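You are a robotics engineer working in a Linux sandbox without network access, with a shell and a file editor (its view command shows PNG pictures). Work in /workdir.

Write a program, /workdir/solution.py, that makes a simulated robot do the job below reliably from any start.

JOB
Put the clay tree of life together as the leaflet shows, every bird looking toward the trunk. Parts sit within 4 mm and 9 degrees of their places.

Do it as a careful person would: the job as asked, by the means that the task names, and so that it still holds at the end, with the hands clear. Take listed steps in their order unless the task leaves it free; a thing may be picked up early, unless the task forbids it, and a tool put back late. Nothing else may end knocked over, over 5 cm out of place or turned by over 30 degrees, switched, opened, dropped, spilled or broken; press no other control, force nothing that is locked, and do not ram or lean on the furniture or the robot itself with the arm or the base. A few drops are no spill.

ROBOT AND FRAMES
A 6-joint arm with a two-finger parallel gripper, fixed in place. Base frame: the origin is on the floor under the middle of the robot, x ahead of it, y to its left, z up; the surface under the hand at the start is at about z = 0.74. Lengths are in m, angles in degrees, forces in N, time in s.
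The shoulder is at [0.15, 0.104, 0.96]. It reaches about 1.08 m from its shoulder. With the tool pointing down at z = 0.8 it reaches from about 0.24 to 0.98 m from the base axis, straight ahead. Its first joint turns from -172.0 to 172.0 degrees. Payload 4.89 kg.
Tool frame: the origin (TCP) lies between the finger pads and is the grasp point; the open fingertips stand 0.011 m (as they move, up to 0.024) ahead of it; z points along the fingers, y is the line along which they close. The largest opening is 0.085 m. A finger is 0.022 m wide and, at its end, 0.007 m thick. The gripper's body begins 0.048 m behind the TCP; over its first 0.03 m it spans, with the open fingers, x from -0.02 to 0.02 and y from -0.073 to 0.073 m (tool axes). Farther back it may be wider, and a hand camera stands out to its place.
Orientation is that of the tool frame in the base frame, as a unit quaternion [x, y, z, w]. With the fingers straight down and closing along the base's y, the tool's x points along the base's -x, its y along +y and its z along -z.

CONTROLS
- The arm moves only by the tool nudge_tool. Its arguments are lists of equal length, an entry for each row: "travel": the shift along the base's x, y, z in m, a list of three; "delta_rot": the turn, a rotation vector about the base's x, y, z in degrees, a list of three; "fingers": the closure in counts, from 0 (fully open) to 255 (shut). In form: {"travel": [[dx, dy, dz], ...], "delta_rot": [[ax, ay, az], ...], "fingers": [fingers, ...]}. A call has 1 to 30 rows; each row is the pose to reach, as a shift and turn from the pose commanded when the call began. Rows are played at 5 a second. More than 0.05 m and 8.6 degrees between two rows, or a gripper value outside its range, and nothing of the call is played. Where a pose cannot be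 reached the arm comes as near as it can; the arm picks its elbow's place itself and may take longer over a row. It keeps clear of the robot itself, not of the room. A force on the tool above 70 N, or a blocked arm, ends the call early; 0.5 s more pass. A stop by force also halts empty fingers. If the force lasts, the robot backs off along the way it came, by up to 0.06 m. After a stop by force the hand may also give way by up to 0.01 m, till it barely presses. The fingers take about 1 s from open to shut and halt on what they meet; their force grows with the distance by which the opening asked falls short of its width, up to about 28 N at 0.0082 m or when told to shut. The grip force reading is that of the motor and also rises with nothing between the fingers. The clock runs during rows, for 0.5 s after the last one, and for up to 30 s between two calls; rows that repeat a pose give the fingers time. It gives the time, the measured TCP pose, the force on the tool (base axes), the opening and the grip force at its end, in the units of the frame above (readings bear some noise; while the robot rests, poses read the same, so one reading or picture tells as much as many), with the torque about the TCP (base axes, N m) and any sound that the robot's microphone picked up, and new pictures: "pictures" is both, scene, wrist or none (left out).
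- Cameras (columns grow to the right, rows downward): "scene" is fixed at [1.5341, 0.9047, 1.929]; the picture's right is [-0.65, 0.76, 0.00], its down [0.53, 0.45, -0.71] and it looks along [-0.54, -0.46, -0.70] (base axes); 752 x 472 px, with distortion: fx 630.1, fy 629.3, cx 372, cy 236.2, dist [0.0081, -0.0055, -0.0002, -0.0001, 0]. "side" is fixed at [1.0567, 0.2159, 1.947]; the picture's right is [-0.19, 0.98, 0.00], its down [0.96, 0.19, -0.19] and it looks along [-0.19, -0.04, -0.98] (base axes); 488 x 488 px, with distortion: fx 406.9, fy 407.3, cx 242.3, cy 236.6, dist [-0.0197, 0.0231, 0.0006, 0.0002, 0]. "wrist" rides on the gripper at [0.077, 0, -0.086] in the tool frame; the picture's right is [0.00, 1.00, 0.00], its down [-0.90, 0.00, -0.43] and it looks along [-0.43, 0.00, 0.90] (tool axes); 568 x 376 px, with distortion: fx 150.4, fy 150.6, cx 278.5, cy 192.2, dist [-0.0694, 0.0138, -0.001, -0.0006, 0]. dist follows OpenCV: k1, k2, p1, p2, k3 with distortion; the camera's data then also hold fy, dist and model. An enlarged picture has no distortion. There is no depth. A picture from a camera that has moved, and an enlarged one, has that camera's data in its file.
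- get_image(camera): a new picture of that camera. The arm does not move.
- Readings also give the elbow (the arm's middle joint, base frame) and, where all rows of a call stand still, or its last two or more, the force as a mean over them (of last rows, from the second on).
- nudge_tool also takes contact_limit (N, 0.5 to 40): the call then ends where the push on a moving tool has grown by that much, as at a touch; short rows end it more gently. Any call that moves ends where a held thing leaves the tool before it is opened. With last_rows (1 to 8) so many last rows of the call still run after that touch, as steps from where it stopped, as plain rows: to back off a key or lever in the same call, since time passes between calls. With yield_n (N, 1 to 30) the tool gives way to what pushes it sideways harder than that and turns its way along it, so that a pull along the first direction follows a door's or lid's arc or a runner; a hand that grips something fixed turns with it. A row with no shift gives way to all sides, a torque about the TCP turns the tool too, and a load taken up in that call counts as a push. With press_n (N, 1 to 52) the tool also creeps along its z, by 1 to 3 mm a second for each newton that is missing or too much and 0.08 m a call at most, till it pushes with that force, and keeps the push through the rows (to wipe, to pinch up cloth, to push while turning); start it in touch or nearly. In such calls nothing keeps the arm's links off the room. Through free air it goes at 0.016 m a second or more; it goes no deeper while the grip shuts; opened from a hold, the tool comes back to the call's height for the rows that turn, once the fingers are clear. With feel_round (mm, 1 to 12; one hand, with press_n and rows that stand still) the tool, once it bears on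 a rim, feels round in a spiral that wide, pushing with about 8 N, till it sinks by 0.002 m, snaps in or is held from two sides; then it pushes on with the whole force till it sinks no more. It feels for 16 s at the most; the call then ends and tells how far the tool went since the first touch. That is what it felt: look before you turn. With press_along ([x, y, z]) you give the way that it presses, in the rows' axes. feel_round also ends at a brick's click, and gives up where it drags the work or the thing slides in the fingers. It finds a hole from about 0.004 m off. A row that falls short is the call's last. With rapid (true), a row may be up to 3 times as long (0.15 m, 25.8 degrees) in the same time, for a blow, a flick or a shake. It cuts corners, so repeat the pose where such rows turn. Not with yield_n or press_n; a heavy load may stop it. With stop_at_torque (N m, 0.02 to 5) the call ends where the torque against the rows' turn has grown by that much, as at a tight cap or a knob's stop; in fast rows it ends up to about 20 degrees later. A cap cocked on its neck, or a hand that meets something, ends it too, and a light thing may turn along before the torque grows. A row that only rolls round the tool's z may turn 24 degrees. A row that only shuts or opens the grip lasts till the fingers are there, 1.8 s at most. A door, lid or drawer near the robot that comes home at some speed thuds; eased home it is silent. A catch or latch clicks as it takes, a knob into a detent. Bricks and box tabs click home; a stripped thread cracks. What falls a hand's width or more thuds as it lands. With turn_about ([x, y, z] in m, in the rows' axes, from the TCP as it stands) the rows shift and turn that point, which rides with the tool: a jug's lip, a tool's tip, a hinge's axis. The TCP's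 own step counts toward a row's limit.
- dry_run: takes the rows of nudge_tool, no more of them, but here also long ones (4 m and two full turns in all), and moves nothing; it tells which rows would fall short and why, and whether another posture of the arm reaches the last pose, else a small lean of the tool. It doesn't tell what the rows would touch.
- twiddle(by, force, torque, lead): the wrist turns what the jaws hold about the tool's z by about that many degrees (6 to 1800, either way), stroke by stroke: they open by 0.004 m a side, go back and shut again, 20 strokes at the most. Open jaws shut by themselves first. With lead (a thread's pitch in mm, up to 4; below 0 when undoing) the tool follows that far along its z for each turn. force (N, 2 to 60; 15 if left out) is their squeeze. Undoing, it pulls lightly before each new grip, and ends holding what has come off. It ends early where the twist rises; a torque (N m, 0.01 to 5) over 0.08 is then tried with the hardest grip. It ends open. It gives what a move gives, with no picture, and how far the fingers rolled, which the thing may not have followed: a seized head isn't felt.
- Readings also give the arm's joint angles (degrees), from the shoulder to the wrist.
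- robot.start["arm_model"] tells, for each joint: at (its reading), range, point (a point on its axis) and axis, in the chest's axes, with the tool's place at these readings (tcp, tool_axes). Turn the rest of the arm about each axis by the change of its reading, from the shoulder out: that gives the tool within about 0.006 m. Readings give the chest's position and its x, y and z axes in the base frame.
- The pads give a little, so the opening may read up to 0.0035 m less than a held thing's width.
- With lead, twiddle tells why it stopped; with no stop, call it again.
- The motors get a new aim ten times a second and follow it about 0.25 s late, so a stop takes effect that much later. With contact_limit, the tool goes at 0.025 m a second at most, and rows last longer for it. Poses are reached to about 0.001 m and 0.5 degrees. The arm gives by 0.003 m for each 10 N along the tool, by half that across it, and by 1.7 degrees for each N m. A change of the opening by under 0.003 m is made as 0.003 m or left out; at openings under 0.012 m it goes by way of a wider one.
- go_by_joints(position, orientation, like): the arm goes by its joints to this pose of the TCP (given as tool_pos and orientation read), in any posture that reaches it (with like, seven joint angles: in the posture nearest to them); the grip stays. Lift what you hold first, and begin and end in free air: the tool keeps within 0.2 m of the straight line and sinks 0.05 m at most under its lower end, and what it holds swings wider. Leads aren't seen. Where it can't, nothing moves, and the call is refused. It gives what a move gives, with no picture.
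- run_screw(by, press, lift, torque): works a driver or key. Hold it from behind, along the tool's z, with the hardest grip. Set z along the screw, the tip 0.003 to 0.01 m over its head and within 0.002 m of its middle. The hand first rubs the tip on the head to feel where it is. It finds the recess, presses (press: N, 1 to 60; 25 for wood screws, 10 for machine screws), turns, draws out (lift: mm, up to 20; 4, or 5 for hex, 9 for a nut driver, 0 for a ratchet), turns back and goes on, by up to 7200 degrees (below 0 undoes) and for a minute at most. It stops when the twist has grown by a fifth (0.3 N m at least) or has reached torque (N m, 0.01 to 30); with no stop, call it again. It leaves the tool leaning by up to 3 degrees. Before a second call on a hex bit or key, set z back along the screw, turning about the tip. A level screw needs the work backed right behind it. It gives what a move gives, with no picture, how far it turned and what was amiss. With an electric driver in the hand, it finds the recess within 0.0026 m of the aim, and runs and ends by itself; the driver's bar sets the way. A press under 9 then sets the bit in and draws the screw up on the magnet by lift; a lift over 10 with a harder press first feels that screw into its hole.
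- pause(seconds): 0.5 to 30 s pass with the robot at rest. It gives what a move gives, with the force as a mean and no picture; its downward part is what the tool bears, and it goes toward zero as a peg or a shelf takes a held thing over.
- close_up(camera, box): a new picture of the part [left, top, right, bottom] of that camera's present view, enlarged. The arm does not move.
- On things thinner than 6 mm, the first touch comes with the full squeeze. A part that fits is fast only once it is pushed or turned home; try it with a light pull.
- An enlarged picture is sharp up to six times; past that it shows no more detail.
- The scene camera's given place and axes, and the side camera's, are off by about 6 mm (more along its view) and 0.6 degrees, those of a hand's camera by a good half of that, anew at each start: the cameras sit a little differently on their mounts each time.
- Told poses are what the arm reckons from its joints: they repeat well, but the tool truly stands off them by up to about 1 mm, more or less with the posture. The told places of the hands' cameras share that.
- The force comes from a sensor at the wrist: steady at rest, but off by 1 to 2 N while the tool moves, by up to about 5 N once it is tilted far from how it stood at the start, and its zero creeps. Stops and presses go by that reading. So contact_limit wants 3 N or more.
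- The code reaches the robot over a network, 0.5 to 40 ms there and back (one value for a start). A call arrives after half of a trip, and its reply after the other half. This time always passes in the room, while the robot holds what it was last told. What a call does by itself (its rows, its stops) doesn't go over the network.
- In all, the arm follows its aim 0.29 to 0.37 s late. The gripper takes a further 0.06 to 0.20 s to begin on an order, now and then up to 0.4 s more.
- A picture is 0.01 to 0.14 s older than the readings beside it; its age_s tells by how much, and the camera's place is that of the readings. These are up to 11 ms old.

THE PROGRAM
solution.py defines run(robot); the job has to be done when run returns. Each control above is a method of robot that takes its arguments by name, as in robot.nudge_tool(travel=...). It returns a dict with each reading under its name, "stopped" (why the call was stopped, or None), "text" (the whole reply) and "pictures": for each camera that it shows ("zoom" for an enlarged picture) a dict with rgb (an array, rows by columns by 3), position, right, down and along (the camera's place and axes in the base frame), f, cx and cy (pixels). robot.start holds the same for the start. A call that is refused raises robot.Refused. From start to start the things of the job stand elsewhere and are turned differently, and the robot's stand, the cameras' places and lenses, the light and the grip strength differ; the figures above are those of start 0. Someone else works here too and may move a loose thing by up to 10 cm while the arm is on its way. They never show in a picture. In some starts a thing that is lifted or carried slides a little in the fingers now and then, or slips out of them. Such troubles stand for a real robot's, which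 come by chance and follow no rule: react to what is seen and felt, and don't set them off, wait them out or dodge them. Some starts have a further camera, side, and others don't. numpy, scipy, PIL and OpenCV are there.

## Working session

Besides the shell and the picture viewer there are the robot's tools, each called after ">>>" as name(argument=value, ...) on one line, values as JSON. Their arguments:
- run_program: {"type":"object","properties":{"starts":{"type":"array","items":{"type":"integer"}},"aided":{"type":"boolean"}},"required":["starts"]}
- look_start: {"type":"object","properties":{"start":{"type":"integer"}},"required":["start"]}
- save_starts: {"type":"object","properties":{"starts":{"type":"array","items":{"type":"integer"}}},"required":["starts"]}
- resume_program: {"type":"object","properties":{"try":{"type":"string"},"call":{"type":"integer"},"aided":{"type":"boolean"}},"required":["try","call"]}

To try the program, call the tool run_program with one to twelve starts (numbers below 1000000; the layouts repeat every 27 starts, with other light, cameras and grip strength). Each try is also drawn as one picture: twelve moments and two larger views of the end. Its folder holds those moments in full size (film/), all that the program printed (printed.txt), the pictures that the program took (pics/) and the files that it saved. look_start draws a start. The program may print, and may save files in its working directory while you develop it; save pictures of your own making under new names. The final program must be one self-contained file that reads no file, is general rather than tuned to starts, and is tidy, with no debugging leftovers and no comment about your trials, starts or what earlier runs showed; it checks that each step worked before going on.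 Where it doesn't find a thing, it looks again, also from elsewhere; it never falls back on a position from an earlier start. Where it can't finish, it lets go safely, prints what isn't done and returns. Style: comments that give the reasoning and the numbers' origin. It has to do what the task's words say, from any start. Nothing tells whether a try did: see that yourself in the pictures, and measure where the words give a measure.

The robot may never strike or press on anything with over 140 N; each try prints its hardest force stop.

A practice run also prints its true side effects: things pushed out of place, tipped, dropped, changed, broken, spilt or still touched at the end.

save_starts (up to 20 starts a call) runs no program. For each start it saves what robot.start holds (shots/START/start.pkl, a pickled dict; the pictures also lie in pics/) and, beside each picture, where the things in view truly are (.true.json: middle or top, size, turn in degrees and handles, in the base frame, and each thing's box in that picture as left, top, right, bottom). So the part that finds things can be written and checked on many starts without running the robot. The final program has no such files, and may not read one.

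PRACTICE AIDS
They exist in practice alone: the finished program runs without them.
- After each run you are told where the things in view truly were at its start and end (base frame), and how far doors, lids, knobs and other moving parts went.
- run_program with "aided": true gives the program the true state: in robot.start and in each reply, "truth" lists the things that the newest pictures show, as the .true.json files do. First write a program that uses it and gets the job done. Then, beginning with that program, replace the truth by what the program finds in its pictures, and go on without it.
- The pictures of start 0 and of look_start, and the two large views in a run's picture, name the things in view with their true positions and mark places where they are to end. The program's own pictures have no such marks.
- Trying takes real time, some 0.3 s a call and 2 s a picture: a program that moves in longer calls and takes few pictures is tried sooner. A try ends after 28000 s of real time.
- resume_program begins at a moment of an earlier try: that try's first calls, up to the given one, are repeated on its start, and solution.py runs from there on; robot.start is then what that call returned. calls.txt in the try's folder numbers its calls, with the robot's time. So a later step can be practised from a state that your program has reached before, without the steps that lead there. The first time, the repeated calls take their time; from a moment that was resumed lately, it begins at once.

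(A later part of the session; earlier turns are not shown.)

View /tmp/m.png

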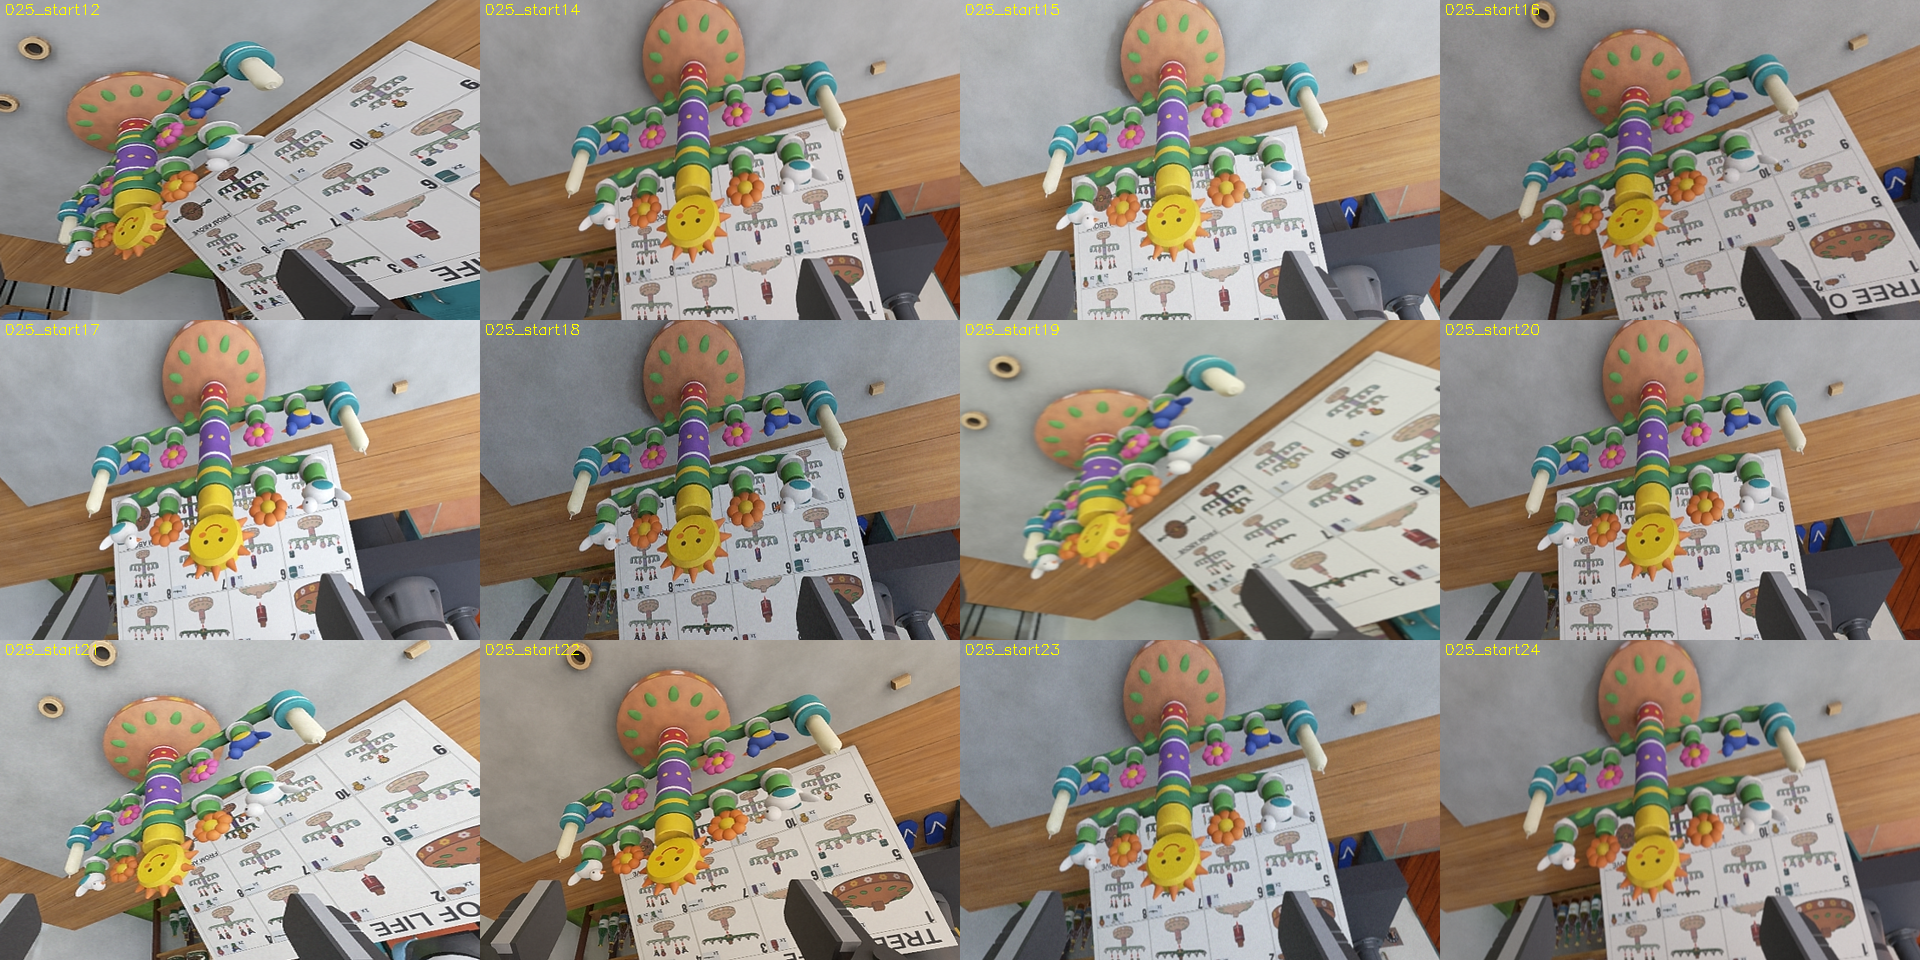

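```bash
cd /workdir/dev; ls -la; wc -l p*.py; cat make.py; cat hooks.py; ls /workdir | head -50
```

```text
total 460
drwxr-xr-x 3 agent agent  4096 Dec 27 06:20 .
drwxr-xr-x 9 agent agent  4096 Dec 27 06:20 ..
-rw-r--r-- 1 agent agent  1358 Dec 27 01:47 a1.py
-rw-r--r-- 1 agent agent  1226 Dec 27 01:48 a2.py
-rw-r--r-- 1 agent agent   868 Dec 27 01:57 a3.py
-rw-r--r-- 1 agent agent   519 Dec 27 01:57 a4.py
-rw-r--r-- 1 agent agent  1371 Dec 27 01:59 a5.py
-rw-r--r-- 1 agent agent  1286 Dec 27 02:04 a6.py
drwxr-xr-x 2 agent agent  4096 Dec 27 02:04 bak
-rw-r--r-- 1 agent agent  2610 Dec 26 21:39 base0.py
-rw-r--r-- 1 agent agent  1918 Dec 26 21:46 base1.py
-rw-r--r-- 1 agent agent  4962 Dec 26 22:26 boards.pkl
-rw-r--r-- 1 agent agent   784 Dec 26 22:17 colours0.py
-rw-r--r-- 1 agent agent   712 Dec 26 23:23 core.py
-rw-r--r-- 1 agent agent   168 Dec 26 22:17 devlib.py
-rw-r--r-- 1 agent agent   388 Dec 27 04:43 ed.py
-rw-r--r-- 1 agent agent   997 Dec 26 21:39 ex1.py
-rw-r--r-- 1 agent agent  1576 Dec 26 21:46 ex2.py
-rw-r--r-- 1 agent agent  2588 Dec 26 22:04 ex3.py
-rw-r--r-- 1 agent agent  1903 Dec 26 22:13 ex4.py
-rw-r--r-- 1 agent agent  3809 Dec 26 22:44 ex5.py
-rw-r--r-- 1 agent agent   639 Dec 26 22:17 foot1.pkl
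-rw-r--r-- 1 agent agent  5943 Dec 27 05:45 hooks.py
-rw-r--r-- 1 agent agent   834 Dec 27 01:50 hooks_ex.py
-rw-r--r-- 1 agent agent  1595 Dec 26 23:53 hooks_meas.py
-rw-r--r-- 1 agent agent   478 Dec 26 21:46 ik_test.py
-rw-r--r-- 1 agent agent   614 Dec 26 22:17 m1.py
-rw-r--r-- 1 agent agent  2236 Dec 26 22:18 m2.py
-rw-r--r-- 1 agent agent  4942 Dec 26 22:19 m3.py
-rw-r--r-- 1 agent agent   803 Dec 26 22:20 m4.py
-rw-r--r-- 1 agent agent  3776 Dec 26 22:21 m5.py
-rw-r--r-- 1 agent agent   904 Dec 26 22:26 m6.py
-rw-r--r-- 1 agent agent  1488 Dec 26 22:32 m7.py
-rw-r--r-- 1 agent agent   409 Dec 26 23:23 make.py
-rw-r--r-- 1 agent agent  7386 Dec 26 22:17 measure.py
-rw-r--r-- 1 agent agent   635 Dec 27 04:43 mkscenes.py
-rw-r--r-- 1 agent agent  8474 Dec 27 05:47 p1_geom.py
-rw-r--r-- 1 agent agent  9658 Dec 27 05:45 p2_shapes.py
-rw-r--r-- 1 agent agent  1155 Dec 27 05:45 p2a_colours.py
-rw-r--r-- 1 agent agent 13568 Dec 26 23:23 p3_vision.py
-rw-r--r-- 1 agent agent  4883 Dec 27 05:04 p4_body.py
-rw-r--r-- 1 agent agent 18623 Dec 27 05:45 p5_scene.py
-rw-r--r-- 1 agent agent 19695 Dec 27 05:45 p6_plan.py
-rw-r--r-- 1 agent agent  6649 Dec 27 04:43 p7_arm.py
-rw-r--r-- 1 agent agent 31861 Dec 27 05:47 p8_job.py
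-rw-r--r-- 1 agent agent  1791 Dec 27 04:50 probe_links.py
-rw-r--r-- 1 agent agent  2443 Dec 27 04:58 probe_links2.py
-rw-r--r-- 1 agent agent  1538 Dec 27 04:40 rv.py
-rw-r--r-- 1 agent agent 16669 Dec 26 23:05 sa.pkl
-rw-r--r-- 1 agent agent 16669 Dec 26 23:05 sb.pkl
-rw-r--r-- 1 agent agent 45086 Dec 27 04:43 scenes.pkl
-rw-r--r-- 1 agent agent  2165 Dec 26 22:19 shapes1.pkl
-rw-r--r-- 1 agent agent  2762 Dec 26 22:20 shapes2.pkl
-rw-r--r-- 1 agent agent   958 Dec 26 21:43 sheet.py
-rw-r--r-- 1 agent agent  1310 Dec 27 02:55 t_audit.py
-rw-r--r-- 1 agent agent   554 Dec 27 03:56 t_board.py
-rw-r--r-- 1 agent agent  1337 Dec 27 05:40 t_col.py
-rw-r--r-- 1 agent agent   670 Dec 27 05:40 t_col2.py
-rw-r--r-- 1 agent agent  1390 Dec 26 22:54 t_detect.py
-rw-r--r-- 1 agent agent   721 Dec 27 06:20 t_end.py
-rw-r--r-- 1 agent agent   698 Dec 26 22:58 t_false.py
-rw-r--r-- 1 agent agent   924 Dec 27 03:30 t_foot.py
-rw-r--r-- 1 agent agent  2435 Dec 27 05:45 t_plan.py
-rw-r--r-- 1 agent agent  1090 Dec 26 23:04 t_scenes.py
-rw-r--r-- 1 agent agent  2370 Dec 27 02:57 t_stuck.py
-rw-r--r-- 1 agent agent  2658 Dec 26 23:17 t_why.py
-rw-r--r-- 1 agent agent  1210 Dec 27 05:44 t_x.py
-rw-r--r-- 1 agent agent   619 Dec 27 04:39 t_y.py
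   206 p1_geom.py
   183 p2_shapes.py
    21 p2a_colours.py
   275 p3_vision.py
    88 p4_body.py
   350 p5_scene.py
   359 p6_plan.py
   121 p7_arm.py
   620 p8_job.py
    26 probe_links.py
    38 probe_links2.py
  2287 total
import sys
from devlib import src
parts=['p1_geom.py','p2a_colours.py','p2_shapes.py','p3_vision.py','p4_body.py','p5_scene.py','p6_plan.py','p7_arm.py','p8_job.py']
import os
if os.path.exists('p0_head.py'): parts.insert(0,'p0_head.py')
text=''.join(open(p).read() for p in parts+sys.argv[1:])
compile(text,'solution.py','exec'); open('/workdir/solution.py','w').write(text); print(text.count('\n'),'lines')


# ======================= development hooks (not in the final file) =======================
import pickle, time, traceback
LOG=dict(views=[],events=[]); JOB=[None]
def _f(v,k=1000,n=1): return '('+','.join(f'{x*k:.{n}f}' for x in np.ravel(v))+')'
def _rel(a,b):
    d=inverse(a)@b; return _f(d[:3,3])+_f(rotation_vector(d),1)
def say(*a):
    with open('log.txt','a') as f: _print(f'[{_T[0]:4.0f}]',*a,file=f)
_T=[0]; TAG=['']; SLOT=[None]; _print=print
_note=Arm.note
def note(self,reply):
    _note(self,reply); _T[0]=reply.get('t',0); self.reply=reply
    txt=reply.get('text','')
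    ls=[l for l in txt.splitlines() if any(w in l for w in ('heard','leant on','out of reach','short'))]
    if ls: say('   TEXT',ls)
Arm.note=note
_look=Arm.look
def look(self,points,load=None):
    v=_look(self,points,load); v.n=len(LOG['views']); J=JOB[0]; S=J.scene
    th=S.things+([S.held] if S.held else [])
    LOG['views'].append(dict(rgb=cv2.imencode('.png',v.rgb)[1],f=v.f,centre=v.centre,told=v.told,camera=v.camera,hand=v.hand,grey=v.grey.copy(),width=self.width,t=_T[0],tag=TAG[0],force=self.force,tool=self.tool,slot=SLOT[0] and J.steps.index(SLOT[0]),slots=[th.index(x.thing) if x.thing in th else None for x in J.steps],
        things=[(t.kind.name,t.place,t.slot is not None) for t in th],board=S.board.copy(),leaflet=S.leaflet,held=S.held and (S.held.kind.name,J.grip,-1)))
    return v
Arm.look=look
_feel=Arm.feel
def feel(self,goal,step,limit):
    a=self.tool; r=_feel(self,goal,step,limit)
    if r or step<0.002: say(f'   feel from {_f((a-goal)[:3,3])} to {_f((self.tool-goal)[:3,3])} F{_f(self.force,1)}',(r or '')[:60])
    return r
Arm.feel=feel
_mf=Arm.move_fingers
def mf(self,o):
    _mf(self,o)
    if o==0: say(f'   shut {self.width*1000:.1f} F{_f(self.force,1)}')
Arm.move_fingers=mf
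_fit=fit
FITS=[]
def fit(shape,place,views,*a,**k):
    r=_fit(shape,place,views,*a,**k); FITS.append((r,place,shape)); del FITS[:-80]; return r
def _ag(f): return f'{f.agreement:.2f}/{f.count}'
def wrapm(cls,name,before=None,after=None):
    orig=getattr(cls,name)
    def w(self,*a,**k):
        c=before(self,*a,**k) if before else None
        try: r=orig(self,*a,**k)
        except Exception as e:
            if after: after(self,c,e,*a,**k)
            raise
        if after: after(self,c,r,*a,**k)
        return r
    setattr(cls,name,w)
def _things(J): return '; '.join(f'{t.kind.name}{_f(t.centre,1,3)}{t.tilt:.0f}{"?"*bool(t.doubtful)}' for t in J.scene.loose() if t.doubtful)+' MISSING '+str([k.name for k in J.scene.missing()])
def _nv(): return f'v{len(LOG["views"])-1}'
wrapm(Job,'calibrate_on_foot',None,lambda J,c,r,o:say('calib',_nv(),r,'corr',_rel(np.eye(4),J.arm.correction),'foot',_f(J.scene.foot.place[:3,3],1,4),round(heading(J.scene.foot.place[:3,0]),1),[_ag(f[0]) for f in FITS[-5:]]))
wrapm(Job,'survey',None,lambda J,c,r,v:say('survey',_nv(),_things(J)))
wrapm(Job,'follow_tree',None,lambda J,c,r,v:say('follow_tree',_nv(),_f(J.scene.foot.place[:3,3],1,4),round(heading(J.scene.foot.place[:3,0]),1)))
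wrapm(Job,'inspect',lambda J,t:t.place,lambda J,c,r,t:say('inspect',_nv(),t.kind.name,_rel(c,t.place),f'tilt {t.tilt:.0f}',r or ''))
wrapm(Job,'take',lambda J,m:say(f'TAKE {m.thing.kind.name} at {_f(m.thing.centre,1,3)} tilt {m.thing.tilt:.0f} cost {m.cost:.1f} az {m.grasp.azimuth} pitch {m.grasp.pitch} w {m.grasp.width*1000:.0f} manner {m.grasp.manner} way {m.way[2]*1000:.0f} to {_f(m.goal[:3,3],1,3)}'))
_judge=Scene.judge; MER=[]
def judge(self,*a,**k):
    r=_judge(self,*a,**k); MER.append(round(float(r[0]),2)); del MER[:-8]; return r
Scene.judge=judge
wrapm(Job,'confirm',lambda J,t:(MER.clear(),t.place)[1],lambda J,c,r,t:say('   confirm',_nv(),_rel(c,t.place),sorted(MER)[::-1][:2],r or ''))
wrapm(Job,'close_on',None,lambda J,c,r,m:say('   near',_nv(),_ag(FITS[-1][0]),_rel(FITS[-1][1],FITS[-1][0].place)))
wrapm(Job,'look_at_load',lambda J,*a:J.grip,lambda J,c,r,*a:say('   load',_nv(),_rel(c,J.grip),' '.join(_ag(f[0]) for f in FITS[-3:]),f'w {J.arm.width*1000:.1f}'))
def _tw(J,s):
    return f'twist {wrap(2*(heading(s.thing.place[:3,0])-heading(J.scene.foot.place[:3,0])))/2:.1f}'
QUIET=[False]
wrapm(Job,'refit',lambda J,s,v:(s.thing.place,SLOT[0] and SLOT[0].seat()),lambda J,c,r,s,v:QUIET[0] or say('   refit',s.kind.name,_nv(),_ag(FITS[-1][0]),*(('seat moved',_rel(c[1],SLOT[0].seat())) if SLOT[0] and SLOT[0].parent is s else ('moved',_rel(c[0],s.thing.place),'off',s.parent and _rel(s.seat(),s.thing.place))),_tw(J,s)))
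wrapm(Job,'is_on',None,lambda J,c,r,s,g:say('   is_on',_nv(),r,f'gap {g*1000:.1f}',_ag(FITS[-2][0]),_ag(FITS[-1][0])))
wrapm(Job,'mount',lambda J,m,s:SLOT.__setitem__(0,s),lambda J,c,r,m,s:SLOT.__setitem__(0,None))
AUD=[]
_adm=Slot.admits
def adm(self,place):
    r=_adm(self,place)
    if QUIET[0]:
        off=inverse(self.seat())@place; AUD.append(f'{self.kind.name[:9]} {_ag(FITS[-1][0])} {np.linalg.norm(off[:3,3])*1000:.1f}mm {angle(off[:3,2],Z):.1f}d'+('' if r else ' BAD'))
    return r
Slot.admits=adm
wrapm(Job,'audit',lambda J:(QUIET.__setitem__(0,True),AUD.clear()),lambda J,c,r:(QUIET.__setitem__(0,False),say('AUDIT',_nv(),r,'; '.join(AUD),[_tw(J,s) for s in J.steps if s.thing and 'bough' in s.kind.name])))
wrapm(Job,'straighten',lambda J,s,g:s.lever>0.06 and J.swung_by(J.arm.tool@g),lambda J,c,r,s,g:c and say('   straighten',f'{c[0]*1000:.1f}mm {c[1]:.2f} -> {J.swung_by(J.arm.tool@g)[1]:.2f}',r or ''))
wrapm(Job,'true_up',None,lambda J,c,r:r and say('TRUE_UP',r))
def print(*a,**k):
    if not str(a[0]).startswith('Placed'): _print(*a,**k)
    say('>>',*a)
_init=Job.__init__
def init(self,robot):
    _init(self,robot); JOB[0]=self
Job.__init__=init
_run=run
def run(robot):
    try: _run(robot)
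    except Exception: print(traceback.format_exc())
    finally:
        J=JOB[0]; LOG['things']=[(t.kind.name,t.place,t.slot is not None) for t in J.scene.things]
        pickle.dump(LOG,open('views.pkl','wb')); say('cpu',time.process_time())
dev
dev_bak_014
dev_bak_025
mont.py
pics
runs
shots
show_true.py
solution.py
start0
```

```bash
cd /workdir/dev; cat p1_geom.py p2a_colours.py p2_shapes.py
```

```text
import contextlib
import copy
import functools
import itertools

import cv2
import numpy as np
from scipy.spatial import cKDTree
from scipy.spatial.transform import Rotation

MM = 0.001
X, Y, Z = np.eye(3)
inverse = np.linalg.inv


# ---------------------------------------------------------------------------
# Poses: 4x4 matrices, in metres and degrees
# ---------------------------------------------------------------------------

def unit(v):
    return v / np.maximum(np.linalg.norm(v, axis=-1, keepdims=True), 1e-12)


def pose(place=(0, 0, 0), axes=np.eye(3)):
    out = np.eye(4)
    out[:3, :3], out[:3, 3] = axes, place
    return out


def rotation(vector):
    """The matrix of a rotation vector given in degrees."""
    return cv2.Rodrigues(np.radians(np.asarray(vector, float)))[0]


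def turn(axis, degrees):
    return pose(axes=rotation(np.asarray(axis) * degrees))


def rotation_vector(matrix):
    return Rotation.from_matrix(matrix[:3, :3]).as_rotvec(degrees=True)


def apply(t, points):
    return np.asarray(points) @ t[:3, :3].T + t[:3, 3]


def shifted(t, by):
    return pose(t[:3, 3] + by, t[:3, :3])


def between(a, b, share):
    """The pose that share of the way from a to b."""
    turned = rotation(rotation_vector(b[:3, :3] @ a[:3, :3].T) * share)
    return pose(a[:3, 3] + (b[:3, 3] - a[:3, 3]) * share, turned @ a[:3, :3])


def angle(a, b):
    return np.degrees(np.arccos(np.clip(np.dot(unit(a), unit(b)), -1, 1)))


def apart(a, b):
    """Distance and angle between two poses."""
    cosine = (np.sum(a[:3, :3] * b[:3, :3]) - 1) / 2
    return np.linalg.norm(a[:3, 3] - b[:3, 3]), np.degrees(np.arccos(np.clip(cosine, -1, 1)))


def heading(v):
    return np.degrees(np.arctan2(v[1], v[0]))


def wrap(degrees):
    return (degrees + 180) % 360 - 180


def swing(a, b):
    """The smallest rotation (vector, degrees) that takes direction a to b."""
    return unit(np.cross(a, b)) * angle(a, b)


# ---------------------------------------------------------------------------
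# Shapes: unions of simple convex solids, which rays can be cast at
# ---------------------------------------------------------------------------
# A solid is (form, colour, middle, half axes as columns, taper), given in mm.
# In its own unit coordinates u, a ball is |u| <= 1; a rod (round) and a block
# (square) span |u_z| <= 1 and have the half widths 1 + taper * u_z.

BALL, ROD, BLOCK = range(3)
CORNERS = np.array(list(itertools.product((-1, 1), repeat=3)))


def ball(colour, middle, radii, pitch=0, yaw=0):
    axes = rotation(Z * yaw) @ rotation(Y * pitch) * radii
    return [(BALL, colour, np.array(middle, float), axes, (0, 0))]


def rod(colour, start, end, r0, r1):
    start, end = np.array(start, float), np.array(end, float)
    along = unit(end - start)
    across = unit(np.cross(along, X if abs(along[1]) > 0.9 else Y))
    r = (r0 + r1) / 2
    axes = np.c_[across * r, np.cross(along, across) * r, (end - start) / 2]
    return [(ROD, colour, (start + end) / 2, axes, ((r1 - r) / r,) * 2)]


def lathe(colour, profile, x=0):
    """Upright rods through the (radius, height) points of a profile."""
    return [solid for (r0, z0), (r1, z1) in zip(profile, profile[1:]) if z1 > z0
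            for solid in rod(colour, (x, 0, z0), (x, 0, z1), r0, r1)]


def drum(colour, r, height, bevel):
    return lathe(colour, [(r - bevel, 0), (r, bevel), (r, height - bevel), (r - bevel, height)])


def band(colour, r, z0, z1):
    return lathe(colour, [(r, z0), (r, z1)])


def block(colour, low, high, narrowing=0):
    low, high = np.array(low, float), np.array(high, float)
    half = (high - low) / 2 - np.array([1, 1, 0]) * narrowing / 2
    return [(BLOCK, colour, (low + high) / 2, np.diag(half), tuple(-narrowing / 2 / half[:2]))]


def tenon(colour, x, z, length, width, height, bevel=1):
    a, b, shoulder = length / 2, width / 2, z + height - 2 * bevel
    return (block(colour, (x - a, -b, z - 1), (x + a, b, shoulder))
            + block(colour, (x - a, -b, shoulder), (x + a, b, z + height), bevel))


def skin(form, middle, axes, taper, spacing):
    """Points on a solid's surface, about `spacing` apart."""
    steps = [np.linspace(-1, 1, 2 * int(h / spacing) + 3) for h in np.linalg.norm(axes, axis=0)]
    u = np.stack(np.meshgrid(*steps), -1).reshape(-1, 3)
    u = u[abs(u).max(1) > 0.999]
    if form == BALL:
        u = unit(u)
    elif form == ROD:
        u[:, :2] = unit(u[:, :2]) * abs(u[:, :2]).max(1, keepdims=True)
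    u[:, :2] *= 1 + taper * u[:, 2:]
    return u @ axes.T + middle


class Shape:
    def __init__(self, solids):
        form, colour, middle, axes, taper = zip(*solids)
        self.form = np.array(form)
        self.colour = np.array([COLOUR_NAMES.index(c) for c in colour] + [-1])
        self.middle, self.axes = np.array(middle) * MM, np.array(axes) * MM
        self.taper = np.array(taper, float)
        self.to_unit = np.linalg.inv(self.axes)
        half = np.linalg.norm(self.axes, axis=1)
        wide = half[:, :2] * (1 + abs(self.taper))
        self.reach = np.choose(self.form, [half.max(1), np.hypot(wide[:, 0], half[:, 2]),
                                           np.hypot(np.hypot(*wide.T), half[:, 2])])
        spacing = min(max(2 * MM, half.max() / 25), 8 * MM)
        self.skins = [skin(*solid, spacing) for solid in zip(self.form, self.middle, self.axes, self.taper)]
        points = np.vstack(self.skins)
        self.points = points[np.unique(np.round(points / spacing), axis=0, return_index=True)[1]]
        self.low, self.high = points.min(0), points.max(0)
        self.centre = (self.low + self.high) / 2
        self.radius = np.linalg.norm(points - self.centre, axis=1).max()
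        self.corners = (CORNERS @ self.axes.transpose(0, 2, 1) + self.middle[:, None]).reshape(-1, 3)

    def gap(self, points):
        """The least distance from points (in the shape's frame) to a shape made of blocks."""
        half = np.linalg.norm(self.axes, axis=1)
        directions = (self.axes / half[:, None]).transpose(1, 0, 2).reshape(3, -1)
        along = points @ directions - np.einsum('qi,qij->qj', self.middle, self.axes / half[:, None]).ravel()
        outside = np.maximum(abs(along) - half.ravel(), 0) ** 2
        return np.sqrt((outside[:, 0::3] + outside[:, 1::3] + outside[:, 2::3]).min(initial=1))

    def cast(self, place, origin, rays):
        """Depth (inf for a miss) and colour (-1) at which unit rays meet the shape at `place`."""
        rays = rays @ place[:3, :3]
        offset = apply(inverse(place), origin) - self.middle
        # Only pairs of a ray and a solid whose bounding ball it meets are worked out.
        ray, solid = np.nonzero((offset ** 2).sum(1) - (rays @ offset.T) ** 2 < self.reach ** 2)
        ox, oy, oz = np.einsum('qij,qj->qi', self.to_unit, offset)[solid].T
        dx, dy, dz = np.einsum('nij,nj->ni', self.to_unit[solid], rays[ray]).T + 1e-9
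        form, (kx, ky) = self.form[solid], self.taper[solid].T
        near = np.minimum((-1 - oz) / dz, (1 - oz) / dz)
        far = np.maximum((-1 - oz) / dz, (1 - oz) / dz)
        square = np.where(form == BALL, 1, -kx ** 2)
        a = dx ** 2 + dy ** 2 + square * dz ** 2
        b = ox * dx + oy * dy + (square * oz - kx) * dz
        c = ox ** 2 + oy ** 2 + (square * oz - 2 * kx) * oz - 1
        disc = b * b - a * c
        root = np.sqrt(np.maximum(disc, 0))
        enter, leave = (-b - root) / a, (-b + root) / a
        # A ray steeper than a cone's side stays inside it on the wide end.
        enter = np.where((a < 0) & (kx * dz < 0), -np.inf, enter)
        leave = np.where((a < 0) & (kx * dz > 0), np.inf, np.where(disc < 0, -np.inf, leave))
        flat = form == BLOCK
        enter[flat], leave[flat] = -np.inf, np.inf
        for o, d, k in ((ox, dx, kx), (-ox, -dx, kx), (oy, dy, ky), (-oy, -dy, ky)):
            rate = (d - k * dz)[flat]
            t = (1 + k * oz - o)[flat] / rate
            enter[flat] = np.maximum(enter[flat], np.where(rate < 0, t, -np.inf))
            leave[flat] = np.minimum(leave[flat], np.where(rate > 0, t, np.inf))
        near, far = np.maximum(near, enter), np.minimum(far, leave)
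        hits = np.nonzero((near < far) & (near > 0))[0]
        hits = hits[np.argsort(-near[hits])]  # the nearest hit of a ray is written last
        depth, first = np.full(len(rays), np.inf), np.full(len(rays), -1)
        depth[ray[hits]], first[ray[hits]] = near[hits], solid[hits]
        return depth, self.colour[first]


# ---------------------------------------------------------------------------
# The paints: hue and its half width (degrees), saturation from and to, value
# from and to. They are taken relative to the grey board, which cancels the
# camera's exposure and colour cast.
# ---------------------------------------------------------------------------

COLOURS = {
    'blue': (229, 10, 0.35, 1, 0.15, 2), 'pink': (329, 12, 0.35, 1, 0.25, 2),
    'orange': (23, 5, 0.58, 1, 0.35, 2), 'yellow': (44, 8, 0.55, 1, 0.3, 2),
    'teal': (188, 10, 0.3, 1, 0.15, 2), 'red': (359, 7, 0.42, 1, 0.25, 2),
    'purple': (268, 11, 0.28, 1, 0.2, 2), 'stem': (107, 15, 0.28, 1, 0.12, 2),
    'bough': (133, 15, 0.24, 1, 0.12, 2), 'leaf': (93, 12, 0.3, 1, 0.2, 2),
    'clay': (21, 5, 0.33, 0.68, 0.35, 2), 'wax': (52, 20, 0.085, 0.36, 0.45, 2),
    'white': (0, 180, 0, 0.12, 0.8, 2), 'steel': (0, 180, 0, 0.16, 0.45, 1.05),
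    'hole': (188, 25, 0.25, 1, 0, 0.45), 'wood': (29, 5, 0.38, 0.6, 0.4, 1.6),
    'board': (0, 180, 0, 0.04, 0.5, 1.1), 'black': (0, 180, 0, 0.3, 0, 0.6),
}
COLOUR_NAMES = list(COLOURS)
COLOUR_TABLE = np.array(list(COLOURS.values()), np.float32)


# ---------------------------------------------------------------------------
# The kit. Sizes (mm) were measured on enlarged pictures from several sides.
# A part's origin is the middle of its underside; x is the long way of its
# socket and tenon, which for a bird is the way it looks.
# ---------------------------------------------------------------------------

def circle(radius, count):
    """(x, y, degrees) of evenly spaced places."""
    return [(radius * np.cos(np.radians(a)), radius * np.sin(np.radians(a)), a)
            for a in np.arange(count) * 360 / count]


def foot_solids():
    solids = lathe('clay', [(70, 0), (70, 22), (17.4, 42)]) + tenon('clay', 0, 42, 18, 12, 17)
    for x, y, a in circle(49.2, 12):
        solids += ball('stem', (x, y, 30), (11.7, 5.7, 2.5), yaw=a)
    return solids


def trunk_solids(colour, height):
    solids = drum(colour, 17, height, 0.9) + tenon('clay', 0, height, 18, 12, 17)
    solids += band('white', 17.15, 5, 8) + band('white', 17.15, height - 8, height - 5)
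    for x, y, a in circle(16.5, 8):
        solids += ball('yellow', (x, y, height / 2), (1.2, 2.7, 2.7), yaw=a)
    return solids


def bough_solids(stations):
    solids = drum('bough', 18, 30, 0.9) + band('yellow', 18.15, 12, 18) + tenon('clay', 0, 30, 18, 12, 17)
    arm = [(16, 15), (34, 10.1), (stations[-1] - 17.5, 10.1), (stations[-1], 14)]
    for side in (-1, 1):
        for (x0, z0), (x1, z1) in zip(arm, arm[1:]):
            solids += rod('bough', (side * x0, 0, z0), (side * x1, 0, z1), 6.4, 6.4)
        for number, x in enumerate(stations):
            solids += lathe('white', [(6, 12), (11.7, 20.5), (12, 24)], side * x)
            solids += (tenon('steel', side * x, 24, 8, 4, 12) if number < 2
                       else lathe('steel', [(3, 24), (3, 34), (2, 36)], side * x))
            for y in (-6, 6):
                solids += ball('leaf', (side * (x - 20), y, 11), (9.2, 1.8, 4), pitch=-side * 25)
    return solids


def bird_solids(colour, wing):
    return (drum('stem', 9, 15, 1) + ball(colour, (0, 0, 23), (13.8, 8.45, 8.95))
            + ball(colour, (10.5, 0, 34), (5.95,) * 3) + rod('orange', (15, 0, 34), (21.6, 0, 34), 2.2, 0.2)
            + ball(colour, (-14, 0, 28.8), (10.1, 4.45, 2.3), pitch=44)
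            + ball(wing, (-2, -7.4, 24), (8.45, 1.75, 4.5), pitch=20)
            + ball(wing, (-2, 7.4, 24), (8.45, 1.75, 4.5), pitch=20))


def flower_solids(colour):
    solids = drum('stem', 9, 15, 1) + ball('yellow', (0, 0, 29), (7, 5.5, 7))
    for x, z, _ in circle(10.7, 8):
        solids += ball(colour, (x, 0, 29 + z), (5.6, 4.15, 5.6))
    return solids


def cup_solids():
    # The holes for the candle and for the pin are drawn as dark spots.
    return (drum('teal', 14, 30, 0.7) + band('white', 14.15, 20, 24)
            + band('hole', 7.4, 29, 30.03) + band('hole', 3.4, -0.03, 1))


def sun_solids():
    solids = drum('yellow', 16, 21.7, 1) + rod('yellow', (0, -4, 44), (0, 4, 44), 23, 23)
    for side in (-1, 1):
        solids += rod('yellow', (0, 4 * side, 44), (0, 7.1 * side, 44), 23, 19.7)
    for x, z, a in circle(1, 12):
        if not 210 < a < 330:
            solids += rod('orange', (23 * x, 0, 44 + 23 * z), (32 * x, 0, 44 + 32 * z), 4, 1)
    return solids


def candle_solids():
    return lathe('wax', [(7, 0), (7, 60), (2.8, 66.2)])


class Kind:
    """A sort of part: how many the kit has, after what spin (degrees; 0 if it is round) it
    looks the same again, the colours and size (mm) of the spots that give it away, and
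    the holds that it offers."""

    def __init__(self, name, solids, count, symmetry, keys, spot, holds):
        self.name, self.shape, self.count, self.symmetry = name, Shape(solids), count, symmetry
        self.keys, self.spot, self.holds = [COLOUR_NAMES.index(key) for key in keys], spot * MM, holds
        self.lean = 2 if name == 'candle' else 0.2  # degrees; a candle has play in its holder


# A hold: the height (mm) at which the pads meet the part, how far their tips reach past
# that, the part's width there, the directions of closing (degrees off the part's y, either
# way), a cost, and how the part behaves. It stays put in a FIRM hold, which may be used on
# the tree, and in a PINCH between two points; it turns toward the pads in a SWIVEL. A TUG
# is too slight to lift it by.
FIRM, PINCH, SWIVEL, TUG = range(4)
ANY = range(0, 91, 15)
STEM_HOLDS = [(11, 5, 18, [0], 0, FIRM), (11, 5, 18, [15], 0.3, SWIVEL),
              (11, 5, 18, [30], 0.8, SWIVEL), (11, 5, 18, [42], 1.4, SWIVEL), (7, 5, 18, [75, 90], 0, PINCH)]
BIRD_HOLDS = STEM_HOLDS + [(34, 12, 43, [90], 0.8, PINCH)]
FLOWER_HOLDS = STEM_HOLDS + [(29, 7, 32, [90], 0.6, PINCH), (29, 7, 11, [0], 1, PINCH)]
SUN_HOLDS = [(44, 12, 14.2, [0], 0, FIRM), (13, 6, 32, [0, 15], 0.3, FIRM), (11, 5, 32, [60, 75, 90], 0.5, PINCH),
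             (44, 12, 14.2, [15, 30], 1, SWIVEL), (44, 12, 14.2, [42], 1.6, SWIVEL), (44, 8, 64, [90], 1.5, PINCH)]
BOUGH_HOLDS = [(39, 5, 12, [0], 0, FIRM), (39, 5, 18, [90], 0.4, FIRM), (20, 8, 36, [0, 15, 30, 45], 0.5, FIRM)]


def trunk_holds(height):
    return [(height - 14, 10, 34, ANY, 0, FIRM), (height + 9, 5, 12, [0], 0.3, FIRM),
            (height + 9, 5, 18, [90], 0.5, FIRM)]


# Large things come first, so that they claim their pixels before the small ones are sought.
KINDS = {kind.name: kind for kind in (
    Kind('foot', foot_solids(), 1, 30, ['clay'], 35, []),
    Kind('long bough', bough_solids((48, 92, 135)), 1, 180, ['bough'], 12, BOUGH_HOLDS),
    Kind('short bough', bough_solids((46, 90)), 1, 180, ['bough'], 12, BOUGH_HOLDS),
    Kind('short trunk', trunk_solids('red', 45), 1, 180, ['red'], 12, trunk_holds(45)),
    Kind('tall trunk', trunk_solids('purple', 62), 1, 180, ['purple'], 12, trunk_holds(62)),
    Kind('sun', sun_solids(), 1, 180, ['yellow'], 12, SUN_HOLDS),
    Kind('cup', cup_solids(), 2, 0, ['teal'], 9, [(18, 8, 28, ANY, 0, FIRM)]),
    Kind('blue bird', bird_solids('blue', 'yellow'), 2, 360, ['blue'], 6, BIRD_HOLDS),
    Kind('pink flower', flower_solids('pink'), 2, 180, ['pink'], 6, FLOWER_HOLDS),
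    Kind('candle', candle_solids(), 2, 0, ['wax'], 6, [(50, 8, 14, ANY, 0, FIRM), (36, 8, 14, ANY, 0.5, FIRM)]),
    Kind('orange flower', flower_solids('orange'), 2, 180, ['orange', 'stem'], 5, FLOWER_HOLDS),
    Kind('white bird', bird_solids('white', 'teal'), 2, 360, ['teal', 'stem', 'white'], 4, BIRD_HOLDS),
)}

# The board's origin is the middle of its top, with y toward the leaflet. It carries two
# wooden pegs for the boughs and two wooden holders for the candles.
BOARD_HALF, BOARD_THICKNESS = np.array([420, 165]) * MM, 12 * MM
BOARD = Shape(block('board', (-420, -165, -0.3), (420, 165, 0)))
BOARD_RIM = Shape([solid for side in (-1, 1) for solid in
                   block('board', (-428, 165 * side - 8, -1), (428, 165 * side + 8, 0))
                   + block('board', (420 * side - 8, -173, -1), (420 * side + 8, 173, 0))])
FITTINGS = [(Shape(tenon('wood', 0, 0, 18, 12, 17)), pose((x, 0.123, 0))) for x in (-0.255, 0.225)]
FITTINGS += [(Shape(drum('wood', 13, 12, 0.8)), pose((x, -0.085, 0))) for x in (-0.045, 0.045)]
HAND_ROOM = Shape(ball('board', (0, 0, 0), (45, 45, 20)))  # what the fingers need round a part
# The leaflet's origin is the middle of its lower edge; it leans back at 60 degrees.
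LEAFLET = Shape([(BLOCK, 'white', rotation(X * 60) @ (0, 151, 0), rotation(X * 60) * (210.5, 151, 0.5), (0, 0))])


class Slot:
    """A place on the tree: `x` and `z` (mm) on the part below, over a joint `depth` deep."""

    def __init__(self, kind, parent, x, z, depth):
        self.kind, self.parent, self.depth, self.thing = KINDS[kind], parent, depth * MM, None
        # A part on the +x side is turned round, so that every bird looks toward the trunk.
        self.offset = pose((x * MM, 0, z * MM)) @ turn(Z, 180 * (x > 0))
        self.lever = abs(x) * MM + (parent.lever if parent else 0)  # the distance from the trunk

    def seat(self):
        """The pose that its part is to have: on the real part below, if that is there yet."""
        below = self.parent.thing.place if self.parent.thing else self.parent.seat()
        return below @ self.offset

    def admits(self, place):
        """Whether a pose is that of the seat, with a margin inside the job's 4 mm and 9 degrees."""
        off, symmetry = inverse(self.seat()) @ place, self.kind.symmetry
        spin = abs(wrap(heading(off[:3, 0]) * 360 / symmetry)) * symmetry / 360 if symmetry else 0
        return np.linalg.norm(off[:3, 3]) < 3.5 * MM and np.hypot(angle(off[:3, 2], Z), spin) < 8

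    @property
    def bough(self):
        return self if 'bough' in self.kind.name else self.parent.bough

    def rests_on(self, other):
        return self is other or (self.parent is not None and self.parent.rests_on(other))


def leaflet_steps(root):
    """The slots in the order of the leaflet's steps 2 to 10; step 1 is the foot."""
    def pair(kind, parent, x):
        return [Slot(kind, parent, side * x, 24, 12) for side in (-1, 1)]

    short_trunk = Slot('short trunk', root, 0, 42, 17)
    long_bough = Slot('long bough', short_trunk, 0, 45, 17)
    cups = pair('cup', long_bough, 135)
    tall_trunk = Slot('tall trunk', long_bough, 0, 30, 17)
    short_bough = Slot('short bough', tall_trunk, 0, 62, 17)
    return ([short_trunk, long_bough] + pair('pink flower', long_bough, 48) + pair('blue bird', long_bough, 92)
            + cups + [tall_trunk, short_bough] + pair('orange flower', short_bough, 46)
            + pair('white bird', short_bough, 90) + [Slot('sun', short_bough, 0, 30, 17)]
            + [Slot('candle', cup, 0, 15, 15) for cup in cups])
```

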